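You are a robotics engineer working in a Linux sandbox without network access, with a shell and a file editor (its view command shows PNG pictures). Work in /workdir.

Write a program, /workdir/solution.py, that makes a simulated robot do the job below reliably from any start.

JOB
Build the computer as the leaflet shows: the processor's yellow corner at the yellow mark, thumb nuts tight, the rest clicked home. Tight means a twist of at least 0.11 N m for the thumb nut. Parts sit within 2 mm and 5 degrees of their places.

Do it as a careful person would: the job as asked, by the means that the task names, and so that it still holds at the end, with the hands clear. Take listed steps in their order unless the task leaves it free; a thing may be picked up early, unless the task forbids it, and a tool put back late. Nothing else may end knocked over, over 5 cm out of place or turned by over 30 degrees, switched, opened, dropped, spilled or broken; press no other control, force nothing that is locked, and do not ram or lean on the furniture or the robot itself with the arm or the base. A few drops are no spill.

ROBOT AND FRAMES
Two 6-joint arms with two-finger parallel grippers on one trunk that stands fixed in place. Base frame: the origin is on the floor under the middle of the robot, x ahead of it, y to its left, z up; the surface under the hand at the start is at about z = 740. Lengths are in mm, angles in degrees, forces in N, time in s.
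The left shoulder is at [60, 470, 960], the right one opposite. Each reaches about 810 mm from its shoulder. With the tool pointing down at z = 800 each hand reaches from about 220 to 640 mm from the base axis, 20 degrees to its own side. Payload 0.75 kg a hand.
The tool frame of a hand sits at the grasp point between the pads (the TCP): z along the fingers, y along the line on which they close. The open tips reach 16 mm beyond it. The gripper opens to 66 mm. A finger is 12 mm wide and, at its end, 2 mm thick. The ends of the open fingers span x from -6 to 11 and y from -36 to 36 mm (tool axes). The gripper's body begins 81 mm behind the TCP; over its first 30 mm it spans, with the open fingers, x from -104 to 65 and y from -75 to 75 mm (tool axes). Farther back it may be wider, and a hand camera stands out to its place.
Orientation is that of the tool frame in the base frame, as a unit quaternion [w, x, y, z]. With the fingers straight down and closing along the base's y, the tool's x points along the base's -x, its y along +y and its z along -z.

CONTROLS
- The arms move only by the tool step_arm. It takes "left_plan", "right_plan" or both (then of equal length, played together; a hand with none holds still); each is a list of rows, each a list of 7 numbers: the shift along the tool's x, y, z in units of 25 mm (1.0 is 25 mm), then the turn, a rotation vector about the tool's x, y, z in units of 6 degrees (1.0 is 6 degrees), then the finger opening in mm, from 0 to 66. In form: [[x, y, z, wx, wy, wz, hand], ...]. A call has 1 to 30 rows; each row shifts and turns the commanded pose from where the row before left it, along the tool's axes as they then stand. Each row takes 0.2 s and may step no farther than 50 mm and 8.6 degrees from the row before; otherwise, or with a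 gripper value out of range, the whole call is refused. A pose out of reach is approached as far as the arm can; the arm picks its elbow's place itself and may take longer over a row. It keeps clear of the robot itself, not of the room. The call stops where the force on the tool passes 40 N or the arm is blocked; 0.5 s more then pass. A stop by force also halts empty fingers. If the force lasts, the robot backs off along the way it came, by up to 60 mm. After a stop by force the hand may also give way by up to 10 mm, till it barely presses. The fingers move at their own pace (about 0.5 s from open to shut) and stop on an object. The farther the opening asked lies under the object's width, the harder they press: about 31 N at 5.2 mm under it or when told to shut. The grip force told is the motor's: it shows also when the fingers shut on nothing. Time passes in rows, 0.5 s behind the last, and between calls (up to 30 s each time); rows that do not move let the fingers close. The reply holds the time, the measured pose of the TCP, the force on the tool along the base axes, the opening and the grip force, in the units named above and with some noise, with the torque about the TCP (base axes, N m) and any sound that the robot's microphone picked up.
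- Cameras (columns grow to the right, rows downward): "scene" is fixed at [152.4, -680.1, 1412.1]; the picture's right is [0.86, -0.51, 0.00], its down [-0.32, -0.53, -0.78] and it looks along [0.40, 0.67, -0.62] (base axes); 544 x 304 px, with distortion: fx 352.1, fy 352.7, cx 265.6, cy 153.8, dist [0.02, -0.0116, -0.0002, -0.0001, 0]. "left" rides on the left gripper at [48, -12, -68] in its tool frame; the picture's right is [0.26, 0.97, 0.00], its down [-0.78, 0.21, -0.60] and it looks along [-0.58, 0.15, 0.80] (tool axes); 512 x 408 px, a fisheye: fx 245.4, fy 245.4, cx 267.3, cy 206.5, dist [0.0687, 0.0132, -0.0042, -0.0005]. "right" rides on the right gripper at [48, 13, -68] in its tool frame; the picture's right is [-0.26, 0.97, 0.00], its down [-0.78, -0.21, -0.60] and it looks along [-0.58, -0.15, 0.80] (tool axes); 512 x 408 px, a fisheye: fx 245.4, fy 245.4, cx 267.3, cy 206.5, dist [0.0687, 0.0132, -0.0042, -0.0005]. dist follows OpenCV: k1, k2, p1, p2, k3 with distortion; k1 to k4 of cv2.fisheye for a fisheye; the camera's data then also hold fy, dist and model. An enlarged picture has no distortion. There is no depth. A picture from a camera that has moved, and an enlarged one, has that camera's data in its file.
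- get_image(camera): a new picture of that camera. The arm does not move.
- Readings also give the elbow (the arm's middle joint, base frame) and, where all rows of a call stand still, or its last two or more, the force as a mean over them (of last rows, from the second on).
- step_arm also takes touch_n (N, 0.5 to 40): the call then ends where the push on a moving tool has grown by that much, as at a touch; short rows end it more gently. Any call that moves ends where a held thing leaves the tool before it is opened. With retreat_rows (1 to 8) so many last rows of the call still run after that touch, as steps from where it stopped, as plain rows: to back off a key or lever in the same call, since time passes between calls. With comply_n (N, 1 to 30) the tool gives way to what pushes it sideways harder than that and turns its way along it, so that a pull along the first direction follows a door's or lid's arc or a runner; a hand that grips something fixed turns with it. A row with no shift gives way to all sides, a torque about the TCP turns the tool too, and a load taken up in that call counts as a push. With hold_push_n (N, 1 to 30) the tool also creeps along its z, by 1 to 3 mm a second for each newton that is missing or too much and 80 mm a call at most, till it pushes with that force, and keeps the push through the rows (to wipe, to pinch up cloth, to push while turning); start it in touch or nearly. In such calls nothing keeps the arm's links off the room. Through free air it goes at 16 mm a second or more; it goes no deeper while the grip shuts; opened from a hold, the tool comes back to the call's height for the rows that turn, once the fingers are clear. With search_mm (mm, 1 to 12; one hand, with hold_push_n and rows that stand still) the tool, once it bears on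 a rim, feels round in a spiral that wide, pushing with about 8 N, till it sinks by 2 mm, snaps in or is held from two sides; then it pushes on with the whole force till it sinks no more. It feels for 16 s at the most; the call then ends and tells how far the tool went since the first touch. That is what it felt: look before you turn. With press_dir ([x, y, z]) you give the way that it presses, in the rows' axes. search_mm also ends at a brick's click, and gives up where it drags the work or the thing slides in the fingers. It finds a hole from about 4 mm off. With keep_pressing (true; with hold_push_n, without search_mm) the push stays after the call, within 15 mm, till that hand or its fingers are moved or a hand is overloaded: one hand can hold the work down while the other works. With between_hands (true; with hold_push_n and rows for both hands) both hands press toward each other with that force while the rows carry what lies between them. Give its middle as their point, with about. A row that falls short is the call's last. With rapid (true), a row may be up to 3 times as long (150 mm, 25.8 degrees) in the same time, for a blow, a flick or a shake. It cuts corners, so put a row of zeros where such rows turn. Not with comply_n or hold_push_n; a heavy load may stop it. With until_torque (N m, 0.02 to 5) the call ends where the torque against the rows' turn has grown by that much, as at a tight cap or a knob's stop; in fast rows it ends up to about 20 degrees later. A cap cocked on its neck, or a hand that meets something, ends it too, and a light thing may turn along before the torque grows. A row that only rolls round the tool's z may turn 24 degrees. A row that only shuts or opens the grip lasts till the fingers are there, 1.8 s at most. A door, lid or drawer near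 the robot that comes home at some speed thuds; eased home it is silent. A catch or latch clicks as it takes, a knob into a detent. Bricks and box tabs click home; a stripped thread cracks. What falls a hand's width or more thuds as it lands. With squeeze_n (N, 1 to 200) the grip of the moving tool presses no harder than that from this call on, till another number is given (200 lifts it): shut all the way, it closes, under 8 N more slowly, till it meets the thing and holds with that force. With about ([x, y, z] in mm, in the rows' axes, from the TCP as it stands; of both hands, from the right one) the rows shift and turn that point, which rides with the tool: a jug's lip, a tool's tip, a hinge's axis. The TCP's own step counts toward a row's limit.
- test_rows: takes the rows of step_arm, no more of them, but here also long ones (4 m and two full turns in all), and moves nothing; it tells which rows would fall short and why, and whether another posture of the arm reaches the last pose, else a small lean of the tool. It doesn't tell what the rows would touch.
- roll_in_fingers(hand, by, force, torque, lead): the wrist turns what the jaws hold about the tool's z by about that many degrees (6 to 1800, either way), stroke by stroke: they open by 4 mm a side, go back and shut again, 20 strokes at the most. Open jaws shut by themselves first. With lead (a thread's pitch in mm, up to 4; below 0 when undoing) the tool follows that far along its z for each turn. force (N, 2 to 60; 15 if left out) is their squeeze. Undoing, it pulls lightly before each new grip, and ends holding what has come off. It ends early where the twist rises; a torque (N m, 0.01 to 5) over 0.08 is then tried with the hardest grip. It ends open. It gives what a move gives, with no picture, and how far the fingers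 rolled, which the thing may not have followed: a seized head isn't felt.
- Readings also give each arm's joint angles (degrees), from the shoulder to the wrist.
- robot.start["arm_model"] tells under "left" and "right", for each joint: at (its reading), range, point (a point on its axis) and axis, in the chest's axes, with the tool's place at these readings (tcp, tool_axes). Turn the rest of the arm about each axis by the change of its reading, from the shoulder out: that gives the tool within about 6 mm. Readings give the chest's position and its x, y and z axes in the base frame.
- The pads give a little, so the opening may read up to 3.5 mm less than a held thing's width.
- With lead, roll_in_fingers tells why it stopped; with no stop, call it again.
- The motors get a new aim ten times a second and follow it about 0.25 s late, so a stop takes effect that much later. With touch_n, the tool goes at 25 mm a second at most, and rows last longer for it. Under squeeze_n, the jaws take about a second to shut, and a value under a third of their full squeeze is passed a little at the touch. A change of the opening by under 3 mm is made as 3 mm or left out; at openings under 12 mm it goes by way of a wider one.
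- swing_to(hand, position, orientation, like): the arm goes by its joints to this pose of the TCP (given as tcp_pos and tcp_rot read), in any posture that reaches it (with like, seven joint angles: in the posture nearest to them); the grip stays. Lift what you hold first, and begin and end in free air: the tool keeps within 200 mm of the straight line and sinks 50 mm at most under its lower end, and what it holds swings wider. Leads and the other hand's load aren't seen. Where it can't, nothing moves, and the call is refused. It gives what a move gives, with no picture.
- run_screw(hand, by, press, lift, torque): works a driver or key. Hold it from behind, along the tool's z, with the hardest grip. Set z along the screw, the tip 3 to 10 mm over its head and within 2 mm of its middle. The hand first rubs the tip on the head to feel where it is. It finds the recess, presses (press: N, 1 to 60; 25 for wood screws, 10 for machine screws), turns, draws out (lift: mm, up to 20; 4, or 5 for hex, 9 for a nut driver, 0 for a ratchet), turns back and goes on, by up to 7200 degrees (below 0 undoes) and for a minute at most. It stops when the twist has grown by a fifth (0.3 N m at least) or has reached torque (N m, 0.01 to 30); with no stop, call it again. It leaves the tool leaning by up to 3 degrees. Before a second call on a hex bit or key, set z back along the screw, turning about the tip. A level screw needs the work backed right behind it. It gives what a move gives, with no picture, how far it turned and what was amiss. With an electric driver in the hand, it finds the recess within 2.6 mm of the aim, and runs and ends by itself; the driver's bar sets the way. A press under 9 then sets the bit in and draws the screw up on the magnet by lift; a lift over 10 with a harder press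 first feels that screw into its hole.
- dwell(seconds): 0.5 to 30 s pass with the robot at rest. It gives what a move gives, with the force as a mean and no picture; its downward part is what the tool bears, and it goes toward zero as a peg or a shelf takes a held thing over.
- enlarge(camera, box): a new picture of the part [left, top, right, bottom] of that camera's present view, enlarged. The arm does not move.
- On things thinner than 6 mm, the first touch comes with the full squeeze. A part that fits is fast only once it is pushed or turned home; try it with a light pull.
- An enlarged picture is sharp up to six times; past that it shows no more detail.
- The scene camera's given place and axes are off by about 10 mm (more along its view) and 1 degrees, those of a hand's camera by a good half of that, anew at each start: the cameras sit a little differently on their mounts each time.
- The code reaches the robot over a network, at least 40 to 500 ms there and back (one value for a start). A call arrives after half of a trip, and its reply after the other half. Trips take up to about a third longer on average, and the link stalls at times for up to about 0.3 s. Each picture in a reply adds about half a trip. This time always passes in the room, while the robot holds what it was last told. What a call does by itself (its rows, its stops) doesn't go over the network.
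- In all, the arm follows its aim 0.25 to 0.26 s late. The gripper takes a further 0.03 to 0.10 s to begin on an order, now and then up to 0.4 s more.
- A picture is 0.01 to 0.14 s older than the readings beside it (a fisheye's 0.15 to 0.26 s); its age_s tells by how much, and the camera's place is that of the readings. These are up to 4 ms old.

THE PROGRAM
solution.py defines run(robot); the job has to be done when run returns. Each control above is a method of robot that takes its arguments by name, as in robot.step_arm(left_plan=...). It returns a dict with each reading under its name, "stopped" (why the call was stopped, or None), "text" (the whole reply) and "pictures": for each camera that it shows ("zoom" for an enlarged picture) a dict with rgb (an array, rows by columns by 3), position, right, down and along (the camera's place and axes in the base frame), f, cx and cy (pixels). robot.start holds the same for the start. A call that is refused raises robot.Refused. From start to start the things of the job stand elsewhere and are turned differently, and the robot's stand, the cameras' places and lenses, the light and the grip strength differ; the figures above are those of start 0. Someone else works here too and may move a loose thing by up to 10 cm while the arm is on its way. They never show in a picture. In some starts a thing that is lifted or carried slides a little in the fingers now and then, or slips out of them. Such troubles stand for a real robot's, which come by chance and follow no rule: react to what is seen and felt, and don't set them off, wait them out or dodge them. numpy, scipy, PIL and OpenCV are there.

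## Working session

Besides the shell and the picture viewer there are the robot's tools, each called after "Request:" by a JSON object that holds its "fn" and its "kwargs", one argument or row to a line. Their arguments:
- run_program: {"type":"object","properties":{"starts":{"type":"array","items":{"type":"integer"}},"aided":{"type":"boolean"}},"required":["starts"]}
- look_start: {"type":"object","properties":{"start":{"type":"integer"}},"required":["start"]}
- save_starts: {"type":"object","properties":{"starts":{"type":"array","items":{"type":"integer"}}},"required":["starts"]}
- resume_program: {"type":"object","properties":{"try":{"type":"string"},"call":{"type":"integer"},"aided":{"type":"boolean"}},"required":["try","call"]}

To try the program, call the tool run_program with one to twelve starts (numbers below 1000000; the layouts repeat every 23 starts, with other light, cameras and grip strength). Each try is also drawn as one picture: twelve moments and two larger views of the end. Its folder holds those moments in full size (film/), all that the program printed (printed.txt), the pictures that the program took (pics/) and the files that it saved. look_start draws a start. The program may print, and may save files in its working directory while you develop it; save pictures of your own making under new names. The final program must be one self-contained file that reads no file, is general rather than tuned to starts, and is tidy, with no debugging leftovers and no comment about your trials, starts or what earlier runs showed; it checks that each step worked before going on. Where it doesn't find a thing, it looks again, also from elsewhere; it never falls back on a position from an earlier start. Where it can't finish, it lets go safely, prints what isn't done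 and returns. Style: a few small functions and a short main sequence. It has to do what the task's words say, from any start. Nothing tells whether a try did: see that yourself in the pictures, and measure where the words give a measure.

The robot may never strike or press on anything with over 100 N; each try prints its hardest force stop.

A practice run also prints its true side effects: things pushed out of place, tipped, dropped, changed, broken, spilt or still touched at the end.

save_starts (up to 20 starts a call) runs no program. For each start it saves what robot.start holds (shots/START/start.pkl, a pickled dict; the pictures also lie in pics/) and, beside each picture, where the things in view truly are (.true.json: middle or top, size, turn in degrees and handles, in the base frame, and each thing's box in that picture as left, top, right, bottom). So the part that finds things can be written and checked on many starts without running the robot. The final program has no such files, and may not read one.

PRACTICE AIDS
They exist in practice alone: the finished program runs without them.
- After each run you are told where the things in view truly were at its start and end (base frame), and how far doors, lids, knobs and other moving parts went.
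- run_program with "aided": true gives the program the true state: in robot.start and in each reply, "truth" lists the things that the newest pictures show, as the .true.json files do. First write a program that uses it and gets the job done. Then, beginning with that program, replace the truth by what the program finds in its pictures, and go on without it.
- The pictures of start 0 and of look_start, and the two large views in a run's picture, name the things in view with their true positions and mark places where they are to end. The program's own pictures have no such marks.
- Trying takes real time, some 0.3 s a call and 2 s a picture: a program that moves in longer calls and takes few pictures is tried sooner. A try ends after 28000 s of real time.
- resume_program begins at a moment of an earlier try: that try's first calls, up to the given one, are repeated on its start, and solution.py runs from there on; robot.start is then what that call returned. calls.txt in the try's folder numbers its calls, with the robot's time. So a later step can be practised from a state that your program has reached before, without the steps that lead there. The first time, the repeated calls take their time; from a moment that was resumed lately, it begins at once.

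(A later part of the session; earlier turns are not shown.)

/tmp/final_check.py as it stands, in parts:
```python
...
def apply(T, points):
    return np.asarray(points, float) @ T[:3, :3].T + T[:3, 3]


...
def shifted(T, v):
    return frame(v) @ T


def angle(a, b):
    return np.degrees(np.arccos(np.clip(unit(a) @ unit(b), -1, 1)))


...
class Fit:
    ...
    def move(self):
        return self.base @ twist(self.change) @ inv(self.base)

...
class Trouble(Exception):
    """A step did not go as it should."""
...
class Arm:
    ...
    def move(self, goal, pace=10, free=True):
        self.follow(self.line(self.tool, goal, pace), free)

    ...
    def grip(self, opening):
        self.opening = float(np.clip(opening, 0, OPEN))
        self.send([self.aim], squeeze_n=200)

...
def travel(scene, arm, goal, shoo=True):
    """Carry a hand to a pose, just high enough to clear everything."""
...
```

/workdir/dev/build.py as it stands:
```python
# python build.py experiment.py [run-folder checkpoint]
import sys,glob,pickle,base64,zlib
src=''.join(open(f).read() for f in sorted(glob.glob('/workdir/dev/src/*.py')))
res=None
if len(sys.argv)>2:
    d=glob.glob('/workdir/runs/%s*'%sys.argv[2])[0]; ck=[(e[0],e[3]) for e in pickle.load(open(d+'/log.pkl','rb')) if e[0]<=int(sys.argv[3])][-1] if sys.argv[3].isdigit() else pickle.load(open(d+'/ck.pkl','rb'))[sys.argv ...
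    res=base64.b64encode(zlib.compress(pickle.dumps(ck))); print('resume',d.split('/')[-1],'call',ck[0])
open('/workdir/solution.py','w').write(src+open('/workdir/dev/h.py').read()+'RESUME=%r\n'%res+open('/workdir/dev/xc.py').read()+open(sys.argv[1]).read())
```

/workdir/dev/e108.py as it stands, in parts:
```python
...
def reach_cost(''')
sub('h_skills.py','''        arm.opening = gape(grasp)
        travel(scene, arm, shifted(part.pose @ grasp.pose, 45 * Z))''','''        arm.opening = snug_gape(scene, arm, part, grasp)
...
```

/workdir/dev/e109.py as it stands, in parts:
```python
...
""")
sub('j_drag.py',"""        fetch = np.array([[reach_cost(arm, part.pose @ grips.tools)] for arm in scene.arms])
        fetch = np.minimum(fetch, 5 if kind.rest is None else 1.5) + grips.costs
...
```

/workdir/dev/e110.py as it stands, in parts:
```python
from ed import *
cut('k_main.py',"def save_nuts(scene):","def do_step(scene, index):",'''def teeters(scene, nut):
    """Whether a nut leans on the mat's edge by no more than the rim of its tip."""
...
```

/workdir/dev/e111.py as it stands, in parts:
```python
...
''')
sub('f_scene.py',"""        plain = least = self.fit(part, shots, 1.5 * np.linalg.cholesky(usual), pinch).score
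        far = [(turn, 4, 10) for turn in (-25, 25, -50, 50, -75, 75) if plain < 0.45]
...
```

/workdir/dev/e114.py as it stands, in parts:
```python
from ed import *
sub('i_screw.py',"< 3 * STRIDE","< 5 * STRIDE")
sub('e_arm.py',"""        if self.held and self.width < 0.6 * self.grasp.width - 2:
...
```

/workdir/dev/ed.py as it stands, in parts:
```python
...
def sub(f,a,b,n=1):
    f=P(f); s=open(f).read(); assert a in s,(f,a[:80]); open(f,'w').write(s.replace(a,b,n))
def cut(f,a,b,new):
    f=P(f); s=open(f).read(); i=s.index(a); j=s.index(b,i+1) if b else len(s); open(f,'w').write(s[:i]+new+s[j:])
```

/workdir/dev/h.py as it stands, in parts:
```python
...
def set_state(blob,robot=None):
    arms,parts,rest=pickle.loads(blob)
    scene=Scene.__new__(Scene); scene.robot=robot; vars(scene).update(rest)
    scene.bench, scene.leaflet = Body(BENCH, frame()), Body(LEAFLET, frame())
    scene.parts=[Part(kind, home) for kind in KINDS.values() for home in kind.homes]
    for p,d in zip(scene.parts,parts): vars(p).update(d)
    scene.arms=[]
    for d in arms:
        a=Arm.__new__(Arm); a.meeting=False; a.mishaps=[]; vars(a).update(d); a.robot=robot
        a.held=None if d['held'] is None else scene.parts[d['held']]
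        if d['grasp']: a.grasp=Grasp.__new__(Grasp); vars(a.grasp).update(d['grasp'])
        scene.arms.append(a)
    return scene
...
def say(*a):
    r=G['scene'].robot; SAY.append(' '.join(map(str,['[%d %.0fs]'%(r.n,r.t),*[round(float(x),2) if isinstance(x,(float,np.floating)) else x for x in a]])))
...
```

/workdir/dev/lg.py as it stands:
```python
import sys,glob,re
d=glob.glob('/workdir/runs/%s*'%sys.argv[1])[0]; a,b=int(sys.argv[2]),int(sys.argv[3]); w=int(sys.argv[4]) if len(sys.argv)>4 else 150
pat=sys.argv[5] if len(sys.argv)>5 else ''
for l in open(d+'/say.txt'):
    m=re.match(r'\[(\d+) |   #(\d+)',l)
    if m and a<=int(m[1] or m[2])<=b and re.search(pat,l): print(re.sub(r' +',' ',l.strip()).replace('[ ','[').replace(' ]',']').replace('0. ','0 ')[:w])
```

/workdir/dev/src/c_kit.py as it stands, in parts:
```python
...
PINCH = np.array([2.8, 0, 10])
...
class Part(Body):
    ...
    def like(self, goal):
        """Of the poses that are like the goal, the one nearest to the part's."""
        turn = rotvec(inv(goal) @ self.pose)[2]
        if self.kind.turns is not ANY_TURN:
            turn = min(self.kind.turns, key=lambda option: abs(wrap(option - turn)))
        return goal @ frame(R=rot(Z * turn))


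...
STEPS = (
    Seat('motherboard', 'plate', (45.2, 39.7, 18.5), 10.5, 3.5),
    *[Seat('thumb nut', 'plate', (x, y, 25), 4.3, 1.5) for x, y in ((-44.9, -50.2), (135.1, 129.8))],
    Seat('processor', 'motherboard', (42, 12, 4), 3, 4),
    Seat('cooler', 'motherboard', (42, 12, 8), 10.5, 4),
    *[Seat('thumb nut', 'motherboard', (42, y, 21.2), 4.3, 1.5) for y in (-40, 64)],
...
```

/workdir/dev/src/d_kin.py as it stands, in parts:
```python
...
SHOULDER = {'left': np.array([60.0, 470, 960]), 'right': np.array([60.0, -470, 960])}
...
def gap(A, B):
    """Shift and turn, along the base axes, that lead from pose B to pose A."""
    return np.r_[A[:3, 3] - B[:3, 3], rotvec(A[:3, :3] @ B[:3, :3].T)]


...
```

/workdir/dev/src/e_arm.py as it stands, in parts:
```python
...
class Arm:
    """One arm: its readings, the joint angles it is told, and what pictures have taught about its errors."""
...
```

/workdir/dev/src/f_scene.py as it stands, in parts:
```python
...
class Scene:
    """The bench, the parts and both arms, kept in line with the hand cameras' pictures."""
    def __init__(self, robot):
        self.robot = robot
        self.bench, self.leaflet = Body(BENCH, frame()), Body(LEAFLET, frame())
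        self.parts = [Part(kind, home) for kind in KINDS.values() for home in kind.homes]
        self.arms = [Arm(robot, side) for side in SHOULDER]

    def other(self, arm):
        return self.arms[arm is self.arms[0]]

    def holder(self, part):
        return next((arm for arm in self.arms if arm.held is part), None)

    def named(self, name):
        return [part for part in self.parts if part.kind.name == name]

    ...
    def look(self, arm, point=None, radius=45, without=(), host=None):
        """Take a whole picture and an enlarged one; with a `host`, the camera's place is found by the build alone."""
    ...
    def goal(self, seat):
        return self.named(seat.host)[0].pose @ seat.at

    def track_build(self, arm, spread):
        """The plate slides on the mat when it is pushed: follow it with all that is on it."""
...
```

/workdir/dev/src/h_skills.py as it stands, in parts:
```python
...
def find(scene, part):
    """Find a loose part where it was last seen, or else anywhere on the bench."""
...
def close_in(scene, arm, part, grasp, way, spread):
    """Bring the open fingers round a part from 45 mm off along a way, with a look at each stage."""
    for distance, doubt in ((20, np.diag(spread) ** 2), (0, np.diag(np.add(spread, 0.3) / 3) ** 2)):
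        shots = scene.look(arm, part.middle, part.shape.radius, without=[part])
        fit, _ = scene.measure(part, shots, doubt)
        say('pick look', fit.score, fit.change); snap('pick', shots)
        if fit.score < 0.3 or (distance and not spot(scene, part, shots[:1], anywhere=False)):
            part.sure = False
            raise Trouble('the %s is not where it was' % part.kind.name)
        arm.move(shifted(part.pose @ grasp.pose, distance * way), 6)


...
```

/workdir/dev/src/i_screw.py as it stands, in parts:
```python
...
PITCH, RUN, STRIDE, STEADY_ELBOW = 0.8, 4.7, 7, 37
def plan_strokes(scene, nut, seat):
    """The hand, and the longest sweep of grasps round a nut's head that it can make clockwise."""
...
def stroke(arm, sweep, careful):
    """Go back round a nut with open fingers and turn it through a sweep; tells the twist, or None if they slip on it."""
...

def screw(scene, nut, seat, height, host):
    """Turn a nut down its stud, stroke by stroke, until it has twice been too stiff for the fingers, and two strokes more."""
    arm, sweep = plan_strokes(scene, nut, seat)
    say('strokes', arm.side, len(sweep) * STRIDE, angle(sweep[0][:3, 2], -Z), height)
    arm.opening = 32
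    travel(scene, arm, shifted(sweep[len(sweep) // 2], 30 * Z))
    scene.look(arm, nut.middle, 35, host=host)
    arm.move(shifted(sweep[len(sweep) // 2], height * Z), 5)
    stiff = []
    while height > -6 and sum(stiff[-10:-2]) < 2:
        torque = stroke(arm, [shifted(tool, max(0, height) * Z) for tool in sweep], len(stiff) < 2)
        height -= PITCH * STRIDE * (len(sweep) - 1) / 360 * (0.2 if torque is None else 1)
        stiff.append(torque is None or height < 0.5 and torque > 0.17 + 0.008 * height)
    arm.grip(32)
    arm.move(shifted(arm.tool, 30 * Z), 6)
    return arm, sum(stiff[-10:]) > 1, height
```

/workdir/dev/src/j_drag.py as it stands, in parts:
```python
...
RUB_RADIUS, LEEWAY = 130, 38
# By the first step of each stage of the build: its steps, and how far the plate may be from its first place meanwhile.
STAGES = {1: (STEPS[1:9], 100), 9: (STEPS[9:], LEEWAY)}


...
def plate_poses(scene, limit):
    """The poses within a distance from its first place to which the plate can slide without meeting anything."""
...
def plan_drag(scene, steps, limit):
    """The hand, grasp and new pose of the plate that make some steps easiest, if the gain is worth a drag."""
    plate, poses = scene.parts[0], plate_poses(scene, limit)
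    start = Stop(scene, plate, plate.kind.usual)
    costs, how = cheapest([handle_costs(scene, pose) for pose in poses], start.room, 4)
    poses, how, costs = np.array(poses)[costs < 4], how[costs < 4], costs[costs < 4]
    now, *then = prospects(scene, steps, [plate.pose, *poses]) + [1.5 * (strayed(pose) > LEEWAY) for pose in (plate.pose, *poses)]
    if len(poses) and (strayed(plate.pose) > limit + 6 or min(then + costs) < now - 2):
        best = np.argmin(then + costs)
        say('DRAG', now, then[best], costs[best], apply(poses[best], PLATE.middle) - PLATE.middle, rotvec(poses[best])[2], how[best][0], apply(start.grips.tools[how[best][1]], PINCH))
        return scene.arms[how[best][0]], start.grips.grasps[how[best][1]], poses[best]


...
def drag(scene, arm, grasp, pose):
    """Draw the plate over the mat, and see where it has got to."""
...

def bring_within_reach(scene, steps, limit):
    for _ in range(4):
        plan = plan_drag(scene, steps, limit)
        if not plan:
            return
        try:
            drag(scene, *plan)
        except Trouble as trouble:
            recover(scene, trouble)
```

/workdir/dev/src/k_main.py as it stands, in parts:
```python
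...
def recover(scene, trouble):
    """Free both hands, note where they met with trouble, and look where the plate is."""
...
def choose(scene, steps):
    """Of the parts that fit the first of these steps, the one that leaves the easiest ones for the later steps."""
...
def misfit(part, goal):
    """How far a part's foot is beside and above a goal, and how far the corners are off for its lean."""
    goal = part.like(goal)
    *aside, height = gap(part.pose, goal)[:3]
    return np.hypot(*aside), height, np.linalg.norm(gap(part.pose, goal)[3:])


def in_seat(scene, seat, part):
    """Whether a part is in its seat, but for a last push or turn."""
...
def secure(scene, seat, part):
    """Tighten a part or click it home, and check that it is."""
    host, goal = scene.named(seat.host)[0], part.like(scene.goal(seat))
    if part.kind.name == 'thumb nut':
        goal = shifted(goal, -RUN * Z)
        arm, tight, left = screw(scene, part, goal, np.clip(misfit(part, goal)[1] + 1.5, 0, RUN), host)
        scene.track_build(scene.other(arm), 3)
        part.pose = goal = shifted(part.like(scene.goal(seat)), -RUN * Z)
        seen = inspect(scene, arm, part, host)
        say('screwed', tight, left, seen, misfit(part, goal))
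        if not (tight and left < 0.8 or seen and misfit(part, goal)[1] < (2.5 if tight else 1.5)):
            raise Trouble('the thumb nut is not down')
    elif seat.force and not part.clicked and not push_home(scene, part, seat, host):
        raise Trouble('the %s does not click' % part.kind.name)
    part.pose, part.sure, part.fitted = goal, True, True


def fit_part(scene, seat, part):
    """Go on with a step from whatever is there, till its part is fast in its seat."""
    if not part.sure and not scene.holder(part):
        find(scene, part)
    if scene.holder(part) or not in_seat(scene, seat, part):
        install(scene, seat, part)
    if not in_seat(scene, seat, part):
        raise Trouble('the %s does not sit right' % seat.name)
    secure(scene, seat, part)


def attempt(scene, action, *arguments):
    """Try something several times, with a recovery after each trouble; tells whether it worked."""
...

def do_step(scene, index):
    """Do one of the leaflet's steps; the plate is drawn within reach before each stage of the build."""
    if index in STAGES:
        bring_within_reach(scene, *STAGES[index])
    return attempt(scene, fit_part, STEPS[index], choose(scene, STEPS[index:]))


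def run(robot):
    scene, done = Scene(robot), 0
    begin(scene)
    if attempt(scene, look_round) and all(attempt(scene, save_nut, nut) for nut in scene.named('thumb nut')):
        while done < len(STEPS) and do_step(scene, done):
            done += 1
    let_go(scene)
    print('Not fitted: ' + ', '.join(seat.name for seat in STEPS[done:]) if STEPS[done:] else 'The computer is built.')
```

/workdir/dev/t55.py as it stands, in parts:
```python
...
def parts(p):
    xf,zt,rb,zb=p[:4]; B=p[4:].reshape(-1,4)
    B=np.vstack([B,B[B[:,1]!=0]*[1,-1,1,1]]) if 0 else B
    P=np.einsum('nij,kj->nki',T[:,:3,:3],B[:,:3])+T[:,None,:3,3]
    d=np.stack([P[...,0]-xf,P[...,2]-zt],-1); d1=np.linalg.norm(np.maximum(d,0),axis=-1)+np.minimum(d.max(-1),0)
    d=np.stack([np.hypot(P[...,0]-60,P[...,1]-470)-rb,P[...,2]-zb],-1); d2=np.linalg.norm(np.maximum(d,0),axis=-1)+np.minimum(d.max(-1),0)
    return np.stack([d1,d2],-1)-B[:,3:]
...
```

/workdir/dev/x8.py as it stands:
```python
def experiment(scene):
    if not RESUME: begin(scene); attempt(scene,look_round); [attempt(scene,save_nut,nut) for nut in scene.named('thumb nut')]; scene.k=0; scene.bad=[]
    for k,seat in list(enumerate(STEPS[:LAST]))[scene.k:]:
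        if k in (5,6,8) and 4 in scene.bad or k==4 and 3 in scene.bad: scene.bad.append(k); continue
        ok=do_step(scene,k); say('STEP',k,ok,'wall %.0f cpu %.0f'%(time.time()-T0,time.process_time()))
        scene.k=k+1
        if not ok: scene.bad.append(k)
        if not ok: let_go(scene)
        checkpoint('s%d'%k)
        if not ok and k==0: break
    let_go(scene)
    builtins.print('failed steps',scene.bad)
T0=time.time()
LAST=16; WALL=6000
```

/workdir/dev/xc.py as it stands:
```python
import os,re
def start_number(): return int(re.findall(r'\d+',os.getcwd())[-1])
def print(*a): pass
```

```bash
cd /workdir/dev; python - <<'E'
from ed import *
cut('i_screw.py','def screw(',None,'''def straddle(scene, nut, seat, height):
    """Bring open fingers round the head of a nut that has so far to go down its stud; tells the hand and its sweep."""
    bottom = shifted(nut.like(scene.goal(seat)), -RUN * Z)
    nut.pose = shifted(bottom, height * Z)
    arm, sweep = plan_strokes(scene, nut, bottom)
    say('strokes', arm.side, len(sweep) * STRIDE, angle(sweep[0][:3, 2], -Z), height)
    arm.opening = 32
    travel(scene, arm, shifted(sweep[len(sweep) // 2], 30 * Z))
    scene.look(arm, nut.middle, 35, host=scene.named(seat.host)[0])
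    arm.move(shifted(sweep[len(sweep) // 2], height * Z), 5)
    return arm, sweep


def screw(scene, nut, seat, height):
    """Turn a nut down its stud, stroke by stroke, until it has twice been too stiff for the fingers, and two strokes more.

    The strokes can make the plate creep, so the hand draws back for a fresh look when their ends wander.
    """
    stiff = []

    def loose():
        return height > -6 and sum(stiff[-10:-2]) < 2

    while loose():
        (arm, sweep), ends = straddle(scene, nut, seat, max(0, height)), []
        while loose() and (not ends or np.linalg.norm(ends[-1] - ends[0]) < 4):
            torque = stroke(arm, [shifted(tool, max(0, height) * Z) for tool in sweep], len(stiff) < 2)
            height -= PITCH * STRIDE * (len(sweep) - 1) / 360 * (0.2 if torque is None else 1)
            stiff.append(torque is None or height < 0.5 and torque > 0.17 + 0.008 * height)
            if torque is not None:
                ends.append(apply(arm.tool, PINCH)[:2])
        arm.grip(32)
        arm.move(shifted(arm.tool, 30 * Z), 6)
        scene.track_build(scene.other(arm), 3)
    return arm, sum(stiff[-10:]) > 1, height
''')
sub('k_main.py','''        goal = shifted(goal, -RUN * Z)
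        arm, tight, left = screw(scene, part, goal, np.clip(misfit(part, goal)[1] + 1.5, 0, RUN), host)
        scene.track_build(scene.other(arm), 3)
''','''        arm, tight, left = screw(scene, part, seat, np.clip(misfit(part, goal)[1] + RUN + 1.5, 0, RUN))
''')
sub('k_main.py','''    if not part.sure and not scene.holder(part):
        find(scene, part)
    if scene.holder''','''    bring_within_reach(scene, seat)
    if not part.sure and not scene.holder(part):
        find(scene, part)
    if scene.holder''')
cut('k_main.py','def do_step(','def run(','''def do_step(scene, index):
    """Do one of the leaflet's steps, with the plate within reach."""
    bring_within_reach(scene, STEPS[index])
    return attempt(scene, fit_part, STEPS[index], choose(scene, STEPS[index:]))


''')
sub('j_drag.py','''# By the first step of each stage of the build: its steps, and how far the plate may be from its first place meanwhile.
STAGES = {1: (STEPS[1:9], 100), 9: (STEPS[9:], LEEWAY)}
''','''# The stages of the build: their steps, and how far the plate may be from its first place meanwhile.
STAGES = (STEPS[1:9], 100), (STEPS[9:], LEEWAY)
''')
cut('j_drag.py','def bring_within_reach(',None,'''def settled(scene, stage):
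    """Whether the plate still lies where it was left for a stage."""
    return stage in scene.berths and np.linalg.norm(gap(scene.parts[0].pose, scene.berths[stage]) * [1, 1, 0, 0, 0, 3]) < 8


def bring_within_reach(scene, seat):
    """Draw the plate to where the steps from a seat on are easy: when a stage begins, and after it has been pushed."""
    for steps, limit in STAGES:
        if seat in steps and not settled(scene, steps) and not any(arm.held for arm in scene.arms):
            for _ in range(4):
                plan = plan_drag(scene, steps[steps.index(seat):], limit)
                if not plan:
                    break
                try:
                    drag(scene, *plan)
                except Trouble as trouble:
                    recover(scene, trouble)
            scene.berths[steps] = scene.parts[0].pose
''')
sub('f_scene.py','''        self.arms = [Arm(robot, side) for side in SHOULDER]
''','''        self.arms = [Arm(robot, side) for side in SHOULDER]
        self.berths = {}
''')
sub('h_skills.py','''    part.sure = False
    raise Trouble('no hand can take''','''    part.sure, scene.berths = False, {}
    raise Trouble('no hand can take''')
E
grep -n "class Part" -A48 src/c_kit.py
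```

```text
196:class Part(Body):
197-    """A part; `seen` tells that its place is roughly known, `sure` that it can serve as a landmark."""
198-
199-    def __init__(self, kind, home):
200-        super().__init__(kind.shape, frame(home))
201-        self.kind, self.seen, self.sure, self.fitted = kind, True, True, kind.name == 'plate'
202-        self.home, self.rested, self.carried, self.clicked = self.pose, self.pose, np.zeros((4, 4)), False
203-
204-    @property
205-    def middle(self):
206-        return apply(self.pose, self.shape.middle)
207-
208-    @property
209-    def rolls(self):
210-        """Whether it is a nut on its side, which rolls out of a finger's way."""
211-        return self.kind.rest is LYING and self.pose[2, 2] < 0.5
212-
213-    def level(self):
214-        """Roll a round part that lies on its side till its y is level, as its grasps need that."""
215-        axis = self.pose[:3, 2]
216-        if self.kind.turns is ANY_TURN and abs(axis[2]) < 0.9:
217-            y = unit(np.cross(Z, axis))
218-            self.pose = frame(self.pose[:3, 3], np.array([np.cross(y, axis), y, axis]).T)
219-
220-    def like(self, goal):
221-        """Of the poses that are like the goal, the one nearest to the part's."""
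222-        turn = rotvec(inv(goal) @ self.pose)[2]
223-        if self.kind.turns is not ANY_TURN:
224-            turn = min(self.kind.turns, key=lambda option: abs(wrap(option - turn)))
225-        return goal @ frame(R=rot(Z * turn))
226-
227-
228-class Seat:
229-    """A place on a host for a kind of part.
230-
231-    Its guides begin `entry` mm higher, and hold the part from `inside` mm on; `force` is the most that clicks it home.
232-    """
233-
234-    def __init__(self, name, host, at, entry, inside, force=0):
235-        self.name, self.host, self.at, self.entry, self.inside, self.force = name, host, frame(at), entry, inside, force
236-
237-
238-STEPS = (
239-    Seat('motherboard', 'plate', (45.2, 39.7, 18.5), 10.5, 3.5),
240-    *[Seat('thumb nut', 'plate', (x, y, 25), 4.3, 1.5) for x, y in ((-44.9, -50.2), (135.1, 129.8))],
241-    Seat('processor', 'motherboard', (42, 12, 4), 3, 4),
242-    Seat('cooler', 'motherboard', (42, 12, 8), 10.5, 4),
243-    *[Seat('thumb nut', 'motherboard', (42, y, 21.2), 4.3, 1.5) for y in (-40, 64)],
244-    Seat('heat sink', 'motherboard', (-16, 25, 4), 3, 3.5, 26),
```

```bash
cd /workdir/dev; python - <<'E'
from ed import *
sub('k_main.py','''    bring_within_reach(scene, seat)
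    if not part.sure and not scene.holder(part):
        find(scene, part)
    if scene.holder(part) or not in_seat(scene, seat, part):
''','''    if not part.sure and not scene.holder(part):
        find(scene, part)
    if scene.holder(part) or not in_seat(scene, seat, part):
        bring_within_reach(scene, seat)
''')
cut('j_drag.py','def settled(',None,'''def undisturbed(scene, stage):
    """Whether the plate still lies where it was left for a stage."""
    return stage in scene.left_at and np.linalg.norm(gap(scene.parts[0].pose, scene.left_at[stage]) * [1, 1, 0, 0, 0, 3]) < 8


def bring_within_reach(scene, seat):
    """Draw the plate to where the steps from a seat on are easy: when a stage begins, and after it has been pushed."""
    for stage, (steps, limit) in enumerate(STAGES):
        if seat in steps and not undisturbed(scene, stage) and not any(arm.held for arm in scene.arms):
            for _ in range(4):
                plan = plan_drag(scene, steps[steps.index(seat):], limit)
                if not plan:
                    break
                try:
                    drag(scene, *plan)
                except Trouble as trouble:
                    recover(scene, trouble)
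            scene.left_at[stage] = scene.parts[0].pose
''')
sub('f_scene.py','self.berths','self.left_at')
sub('h_skills.py','scene.berths','scene.left_at')
sub('j_drag.py','''    plate, poses = scene.parts[0], plate_poses(scene, limit)
''','''    plate, poses = scene.parts[0], plate_poses(scene, limit)
    if not poses:
        return None
''')
sub('h.py',"scene=Scene.__new__(Scene); scene.robot=robot;","scene=Scene.__new__(Scene); scene.left_at={}; scene.robot=robot;")
E
sed -n '/^def plan_drag/,/^def haul/p' src/j_drag.py; grep -n "'plate'" -A3 src/c_kit.py | head -40; python build.py x8.py 059_start467 s2
```

```text
def plan_drag(scene, steps, limit):
    """The hand, grasp and new pose of the plate that make some steps easiest, if the gain is worth a drag."""
    plate, poses = scene.parts[0], plate_poses(scene, limit)
    if not poses:
        return None
    start = Stop(scene, plate, plate.kind.usual)
    costs, how = cheapest([handle_costs(scene, pose) for pose in poses], start.room, 4)
    poses, how, costs = np.array(poses)[costs < 4], how[costs < 4], costs[costs < 4]
    now, *then = prospects(scene, steps, [plate.pose, *poses]) + [1.5 * (strayed(pose) > LEEWAY) for pose in (plate.pose, *poses)]
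    if len(poses) and (strayed(plate.pose) > limit + 6 or min(then + costs) < now - 2):
        best = np.argmin(then + costs)
        say('DRAG', now, then[best], costs[best], apply(poses[best], PLATE.middle) - PLATE.middle, rotvec(poses[best])[2], how[best][0], apply(start.grips.tools[how[best][1]], PINCH))
        return scene.arms[how[best][0]], start.grips.grasps[how[best][1]], poses[best]


def haul(arm, build, goal):
167:    Kind('plate', PLATE, [(0, 0, 0)], round_pinches((-29.8, -110.6, 15), 27.8, range(-40, 41, 20))
168-         + [g for y in (-93, -127) for g in slid((95.5, y, 19), X, range(-30, 31, 15), 0, Y, 15.6, tilts=range(-50, 51, 10))]),
169-    Kind('motherboard', BOARD, [(50, 290, 12)], slid((20, 88.1, 8), X, (0, -9, -18), 0.02, Y, 23.8), weight=2.5),
170-    Kind('processor', PROCESSOR, [(-115, 210, 10)],
--
201:        self.kind, self.seen, self.sure, self.fitted = kind, True, True, kind.name == 'plate'
202-        self.home, self.rested, self.carried, self.clicked = self.pose, self.pose, np.zeros((4, 4)), False
203-
204-    @property
--
239:    Seat('motherboard', 'plate', (45.2, 39.7, 18.5), 10.5, 3.5),
240:    *[Seat('thumb nut', 'plate', (x, y, 25), 4.3, 1.5) for x, y in ((-44.9, -50.2), (135.1, 129.8))],
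241-    Seat('processor', 'motherboard', (42, 12, 4), 3, 4),
242-    Seat('cooler', 'motherboard', (42, 12, 8), 10.5, 4),
243-    *[Seat('thumb nut', 'motherboard', (42, y, 21.2), 4.3, 1.5) for y in (-40, 64)],
--
249:    Seat('power button', 'plate', (-29.8, -110.6, 12), 16, 10, 20),
250:    *[Seat('drive', 'plate', (95.5, y, 10), 22, 16, 26) for y in (-93, -127)])
resume 059_start467 call 693
```

```bash
cd /workdir/dev; sed 's/LAST=16/LAST=5/' x8.py > x19.py; python build.py x19.py 059_start467 s2
```

```text
resume 059_start467 call 693
```

Request:
{"fn": "resume_program", "kwargs": {
  "try": "059_start467",
  "call": 693
}}

```text
start 467: the program ran to its end; ended at 2202 s after 210 calls; force stops 0; side effects: none; picture: runs/062_start467/film.png
truly, at the start (base frame, mm): green motherboard middle [600.0, 220.0, 775.0], turned -90.0 degrees; processor middle [435.0, 140.0, 760.0], turned -90.0 degrees; copper cooler middle [435.0, 260.0, 766.0], turned -90.0 degrees; thumb nut middle [340.0, 75.0, 748.0], turned -114.0 degrees; thumb nut middle [399.0, 12.0, 756.0], turned 172.0 degrees; thumb nut middle [347.0, -19.0, 748.0], turned -172.0 degrees; thumb nut middle [354.0, -112.0, 748.0], turned 145.0 degrees; cooler fan middle [430.0, -160.0, 755.0], turned -90.0 degrees; purple heat sink middle [415.0, -255.0, 755.0], turned -90.0 degrees; memory stick middle [640.0, -265.0, 768.0], turned -90.0 degrees; memory stick middle [640.0, -310.0, 768.0], turned -90.0 degrees; graphics card middle [530.0, -387.0, 787.0], turned -90.0 degrees; sound card middle [465.0, -391.0, 780.0], turned -90.0 degrees; teal drive middle [660.0, -370.0, 798.0], turned -90.0 degrees; teal drive middle [660.0, -430.0, 798.0], turned -90.0 degrees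; green power button middle [410.0, -360.0, 761.0], turned -90.0 degrees
truly, at the end (base frame, mm): green motherboard middle [569.0, -25.0, 781.0], turned -72.0 degrees; copper cooler middle [604.0, 0.0, 793.0], turned -72.0 degrees; thumb nut middle [625.0, 89.0, 789.0], turned -84.0 degrees; thumb nut middle [398.0, 12.0, 756.0], turned 169.0 degrees; thumb nut middle [512.0, -139.0, 789.0], turned 142.0 degrees; thumb nut middle [354.0, -112.0, 748.0], turned 145.0 degrees; cooler fan middle [430.0, -160.0, 755.0], turned -90.0 degrees; purple heat sink middle [415.0, -255.0, 755.0], turned -90.0 degrees; memory stick middle [640.0, -265.0, 768.0], turned -90.0 degrees; memory stick middle [640.0, -310.0, 768.0], turned -90.0 degrees; graphics card middle [530.0, -388.0, 787.0], turned -90.0 degrees; sound card middle [465.0, -391.0, 780.0], turned -90.0 degrees; teal drive middle [660.0, -370.0, 798.0], turned -90.0 degrees; teal drive middle [660.0, -430.0, 798.0], turned -90.0 degrees; green power button middle [410.0, -360.0, 761.0], turned -90.0 degrees
failed steps []
```

```bash
cd /workdir/dev; python lg.py 062_start467 0 1000 200 'DRAG|TROUBLE|STEP|INSTALL|RELAY'; python build.py x8.py; rm -rf src_bak_063; cp -r src src_bak_063; df -h /workdir | tail -1
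```

```text
[693 0s] DRAG 24.65 10.02 0.61 [-16. 6. 0.] 18.0 1 [65.5 -93. 25.83]
[724 1843s] RELAY inf 1.22 left [-139.22 174.25 0 0 0 81.12]
[770 1953s] INSTALL processor right 3.61 [-5.86 0 16.12 0 130 0.] 50.0 3.0265819573630353
[829 2068s] STEP 3 True wall 530 cpu 96
[830 2072s] INSTALL cooler left 1.76 [0 15.86 33.62 97.52 97.52 -45.48] 50.0 4.675325342057334
[896 2179s] STEP 4 True wall 611 cpu 117
/dev/vda        252G   20G   63G  24% /
```

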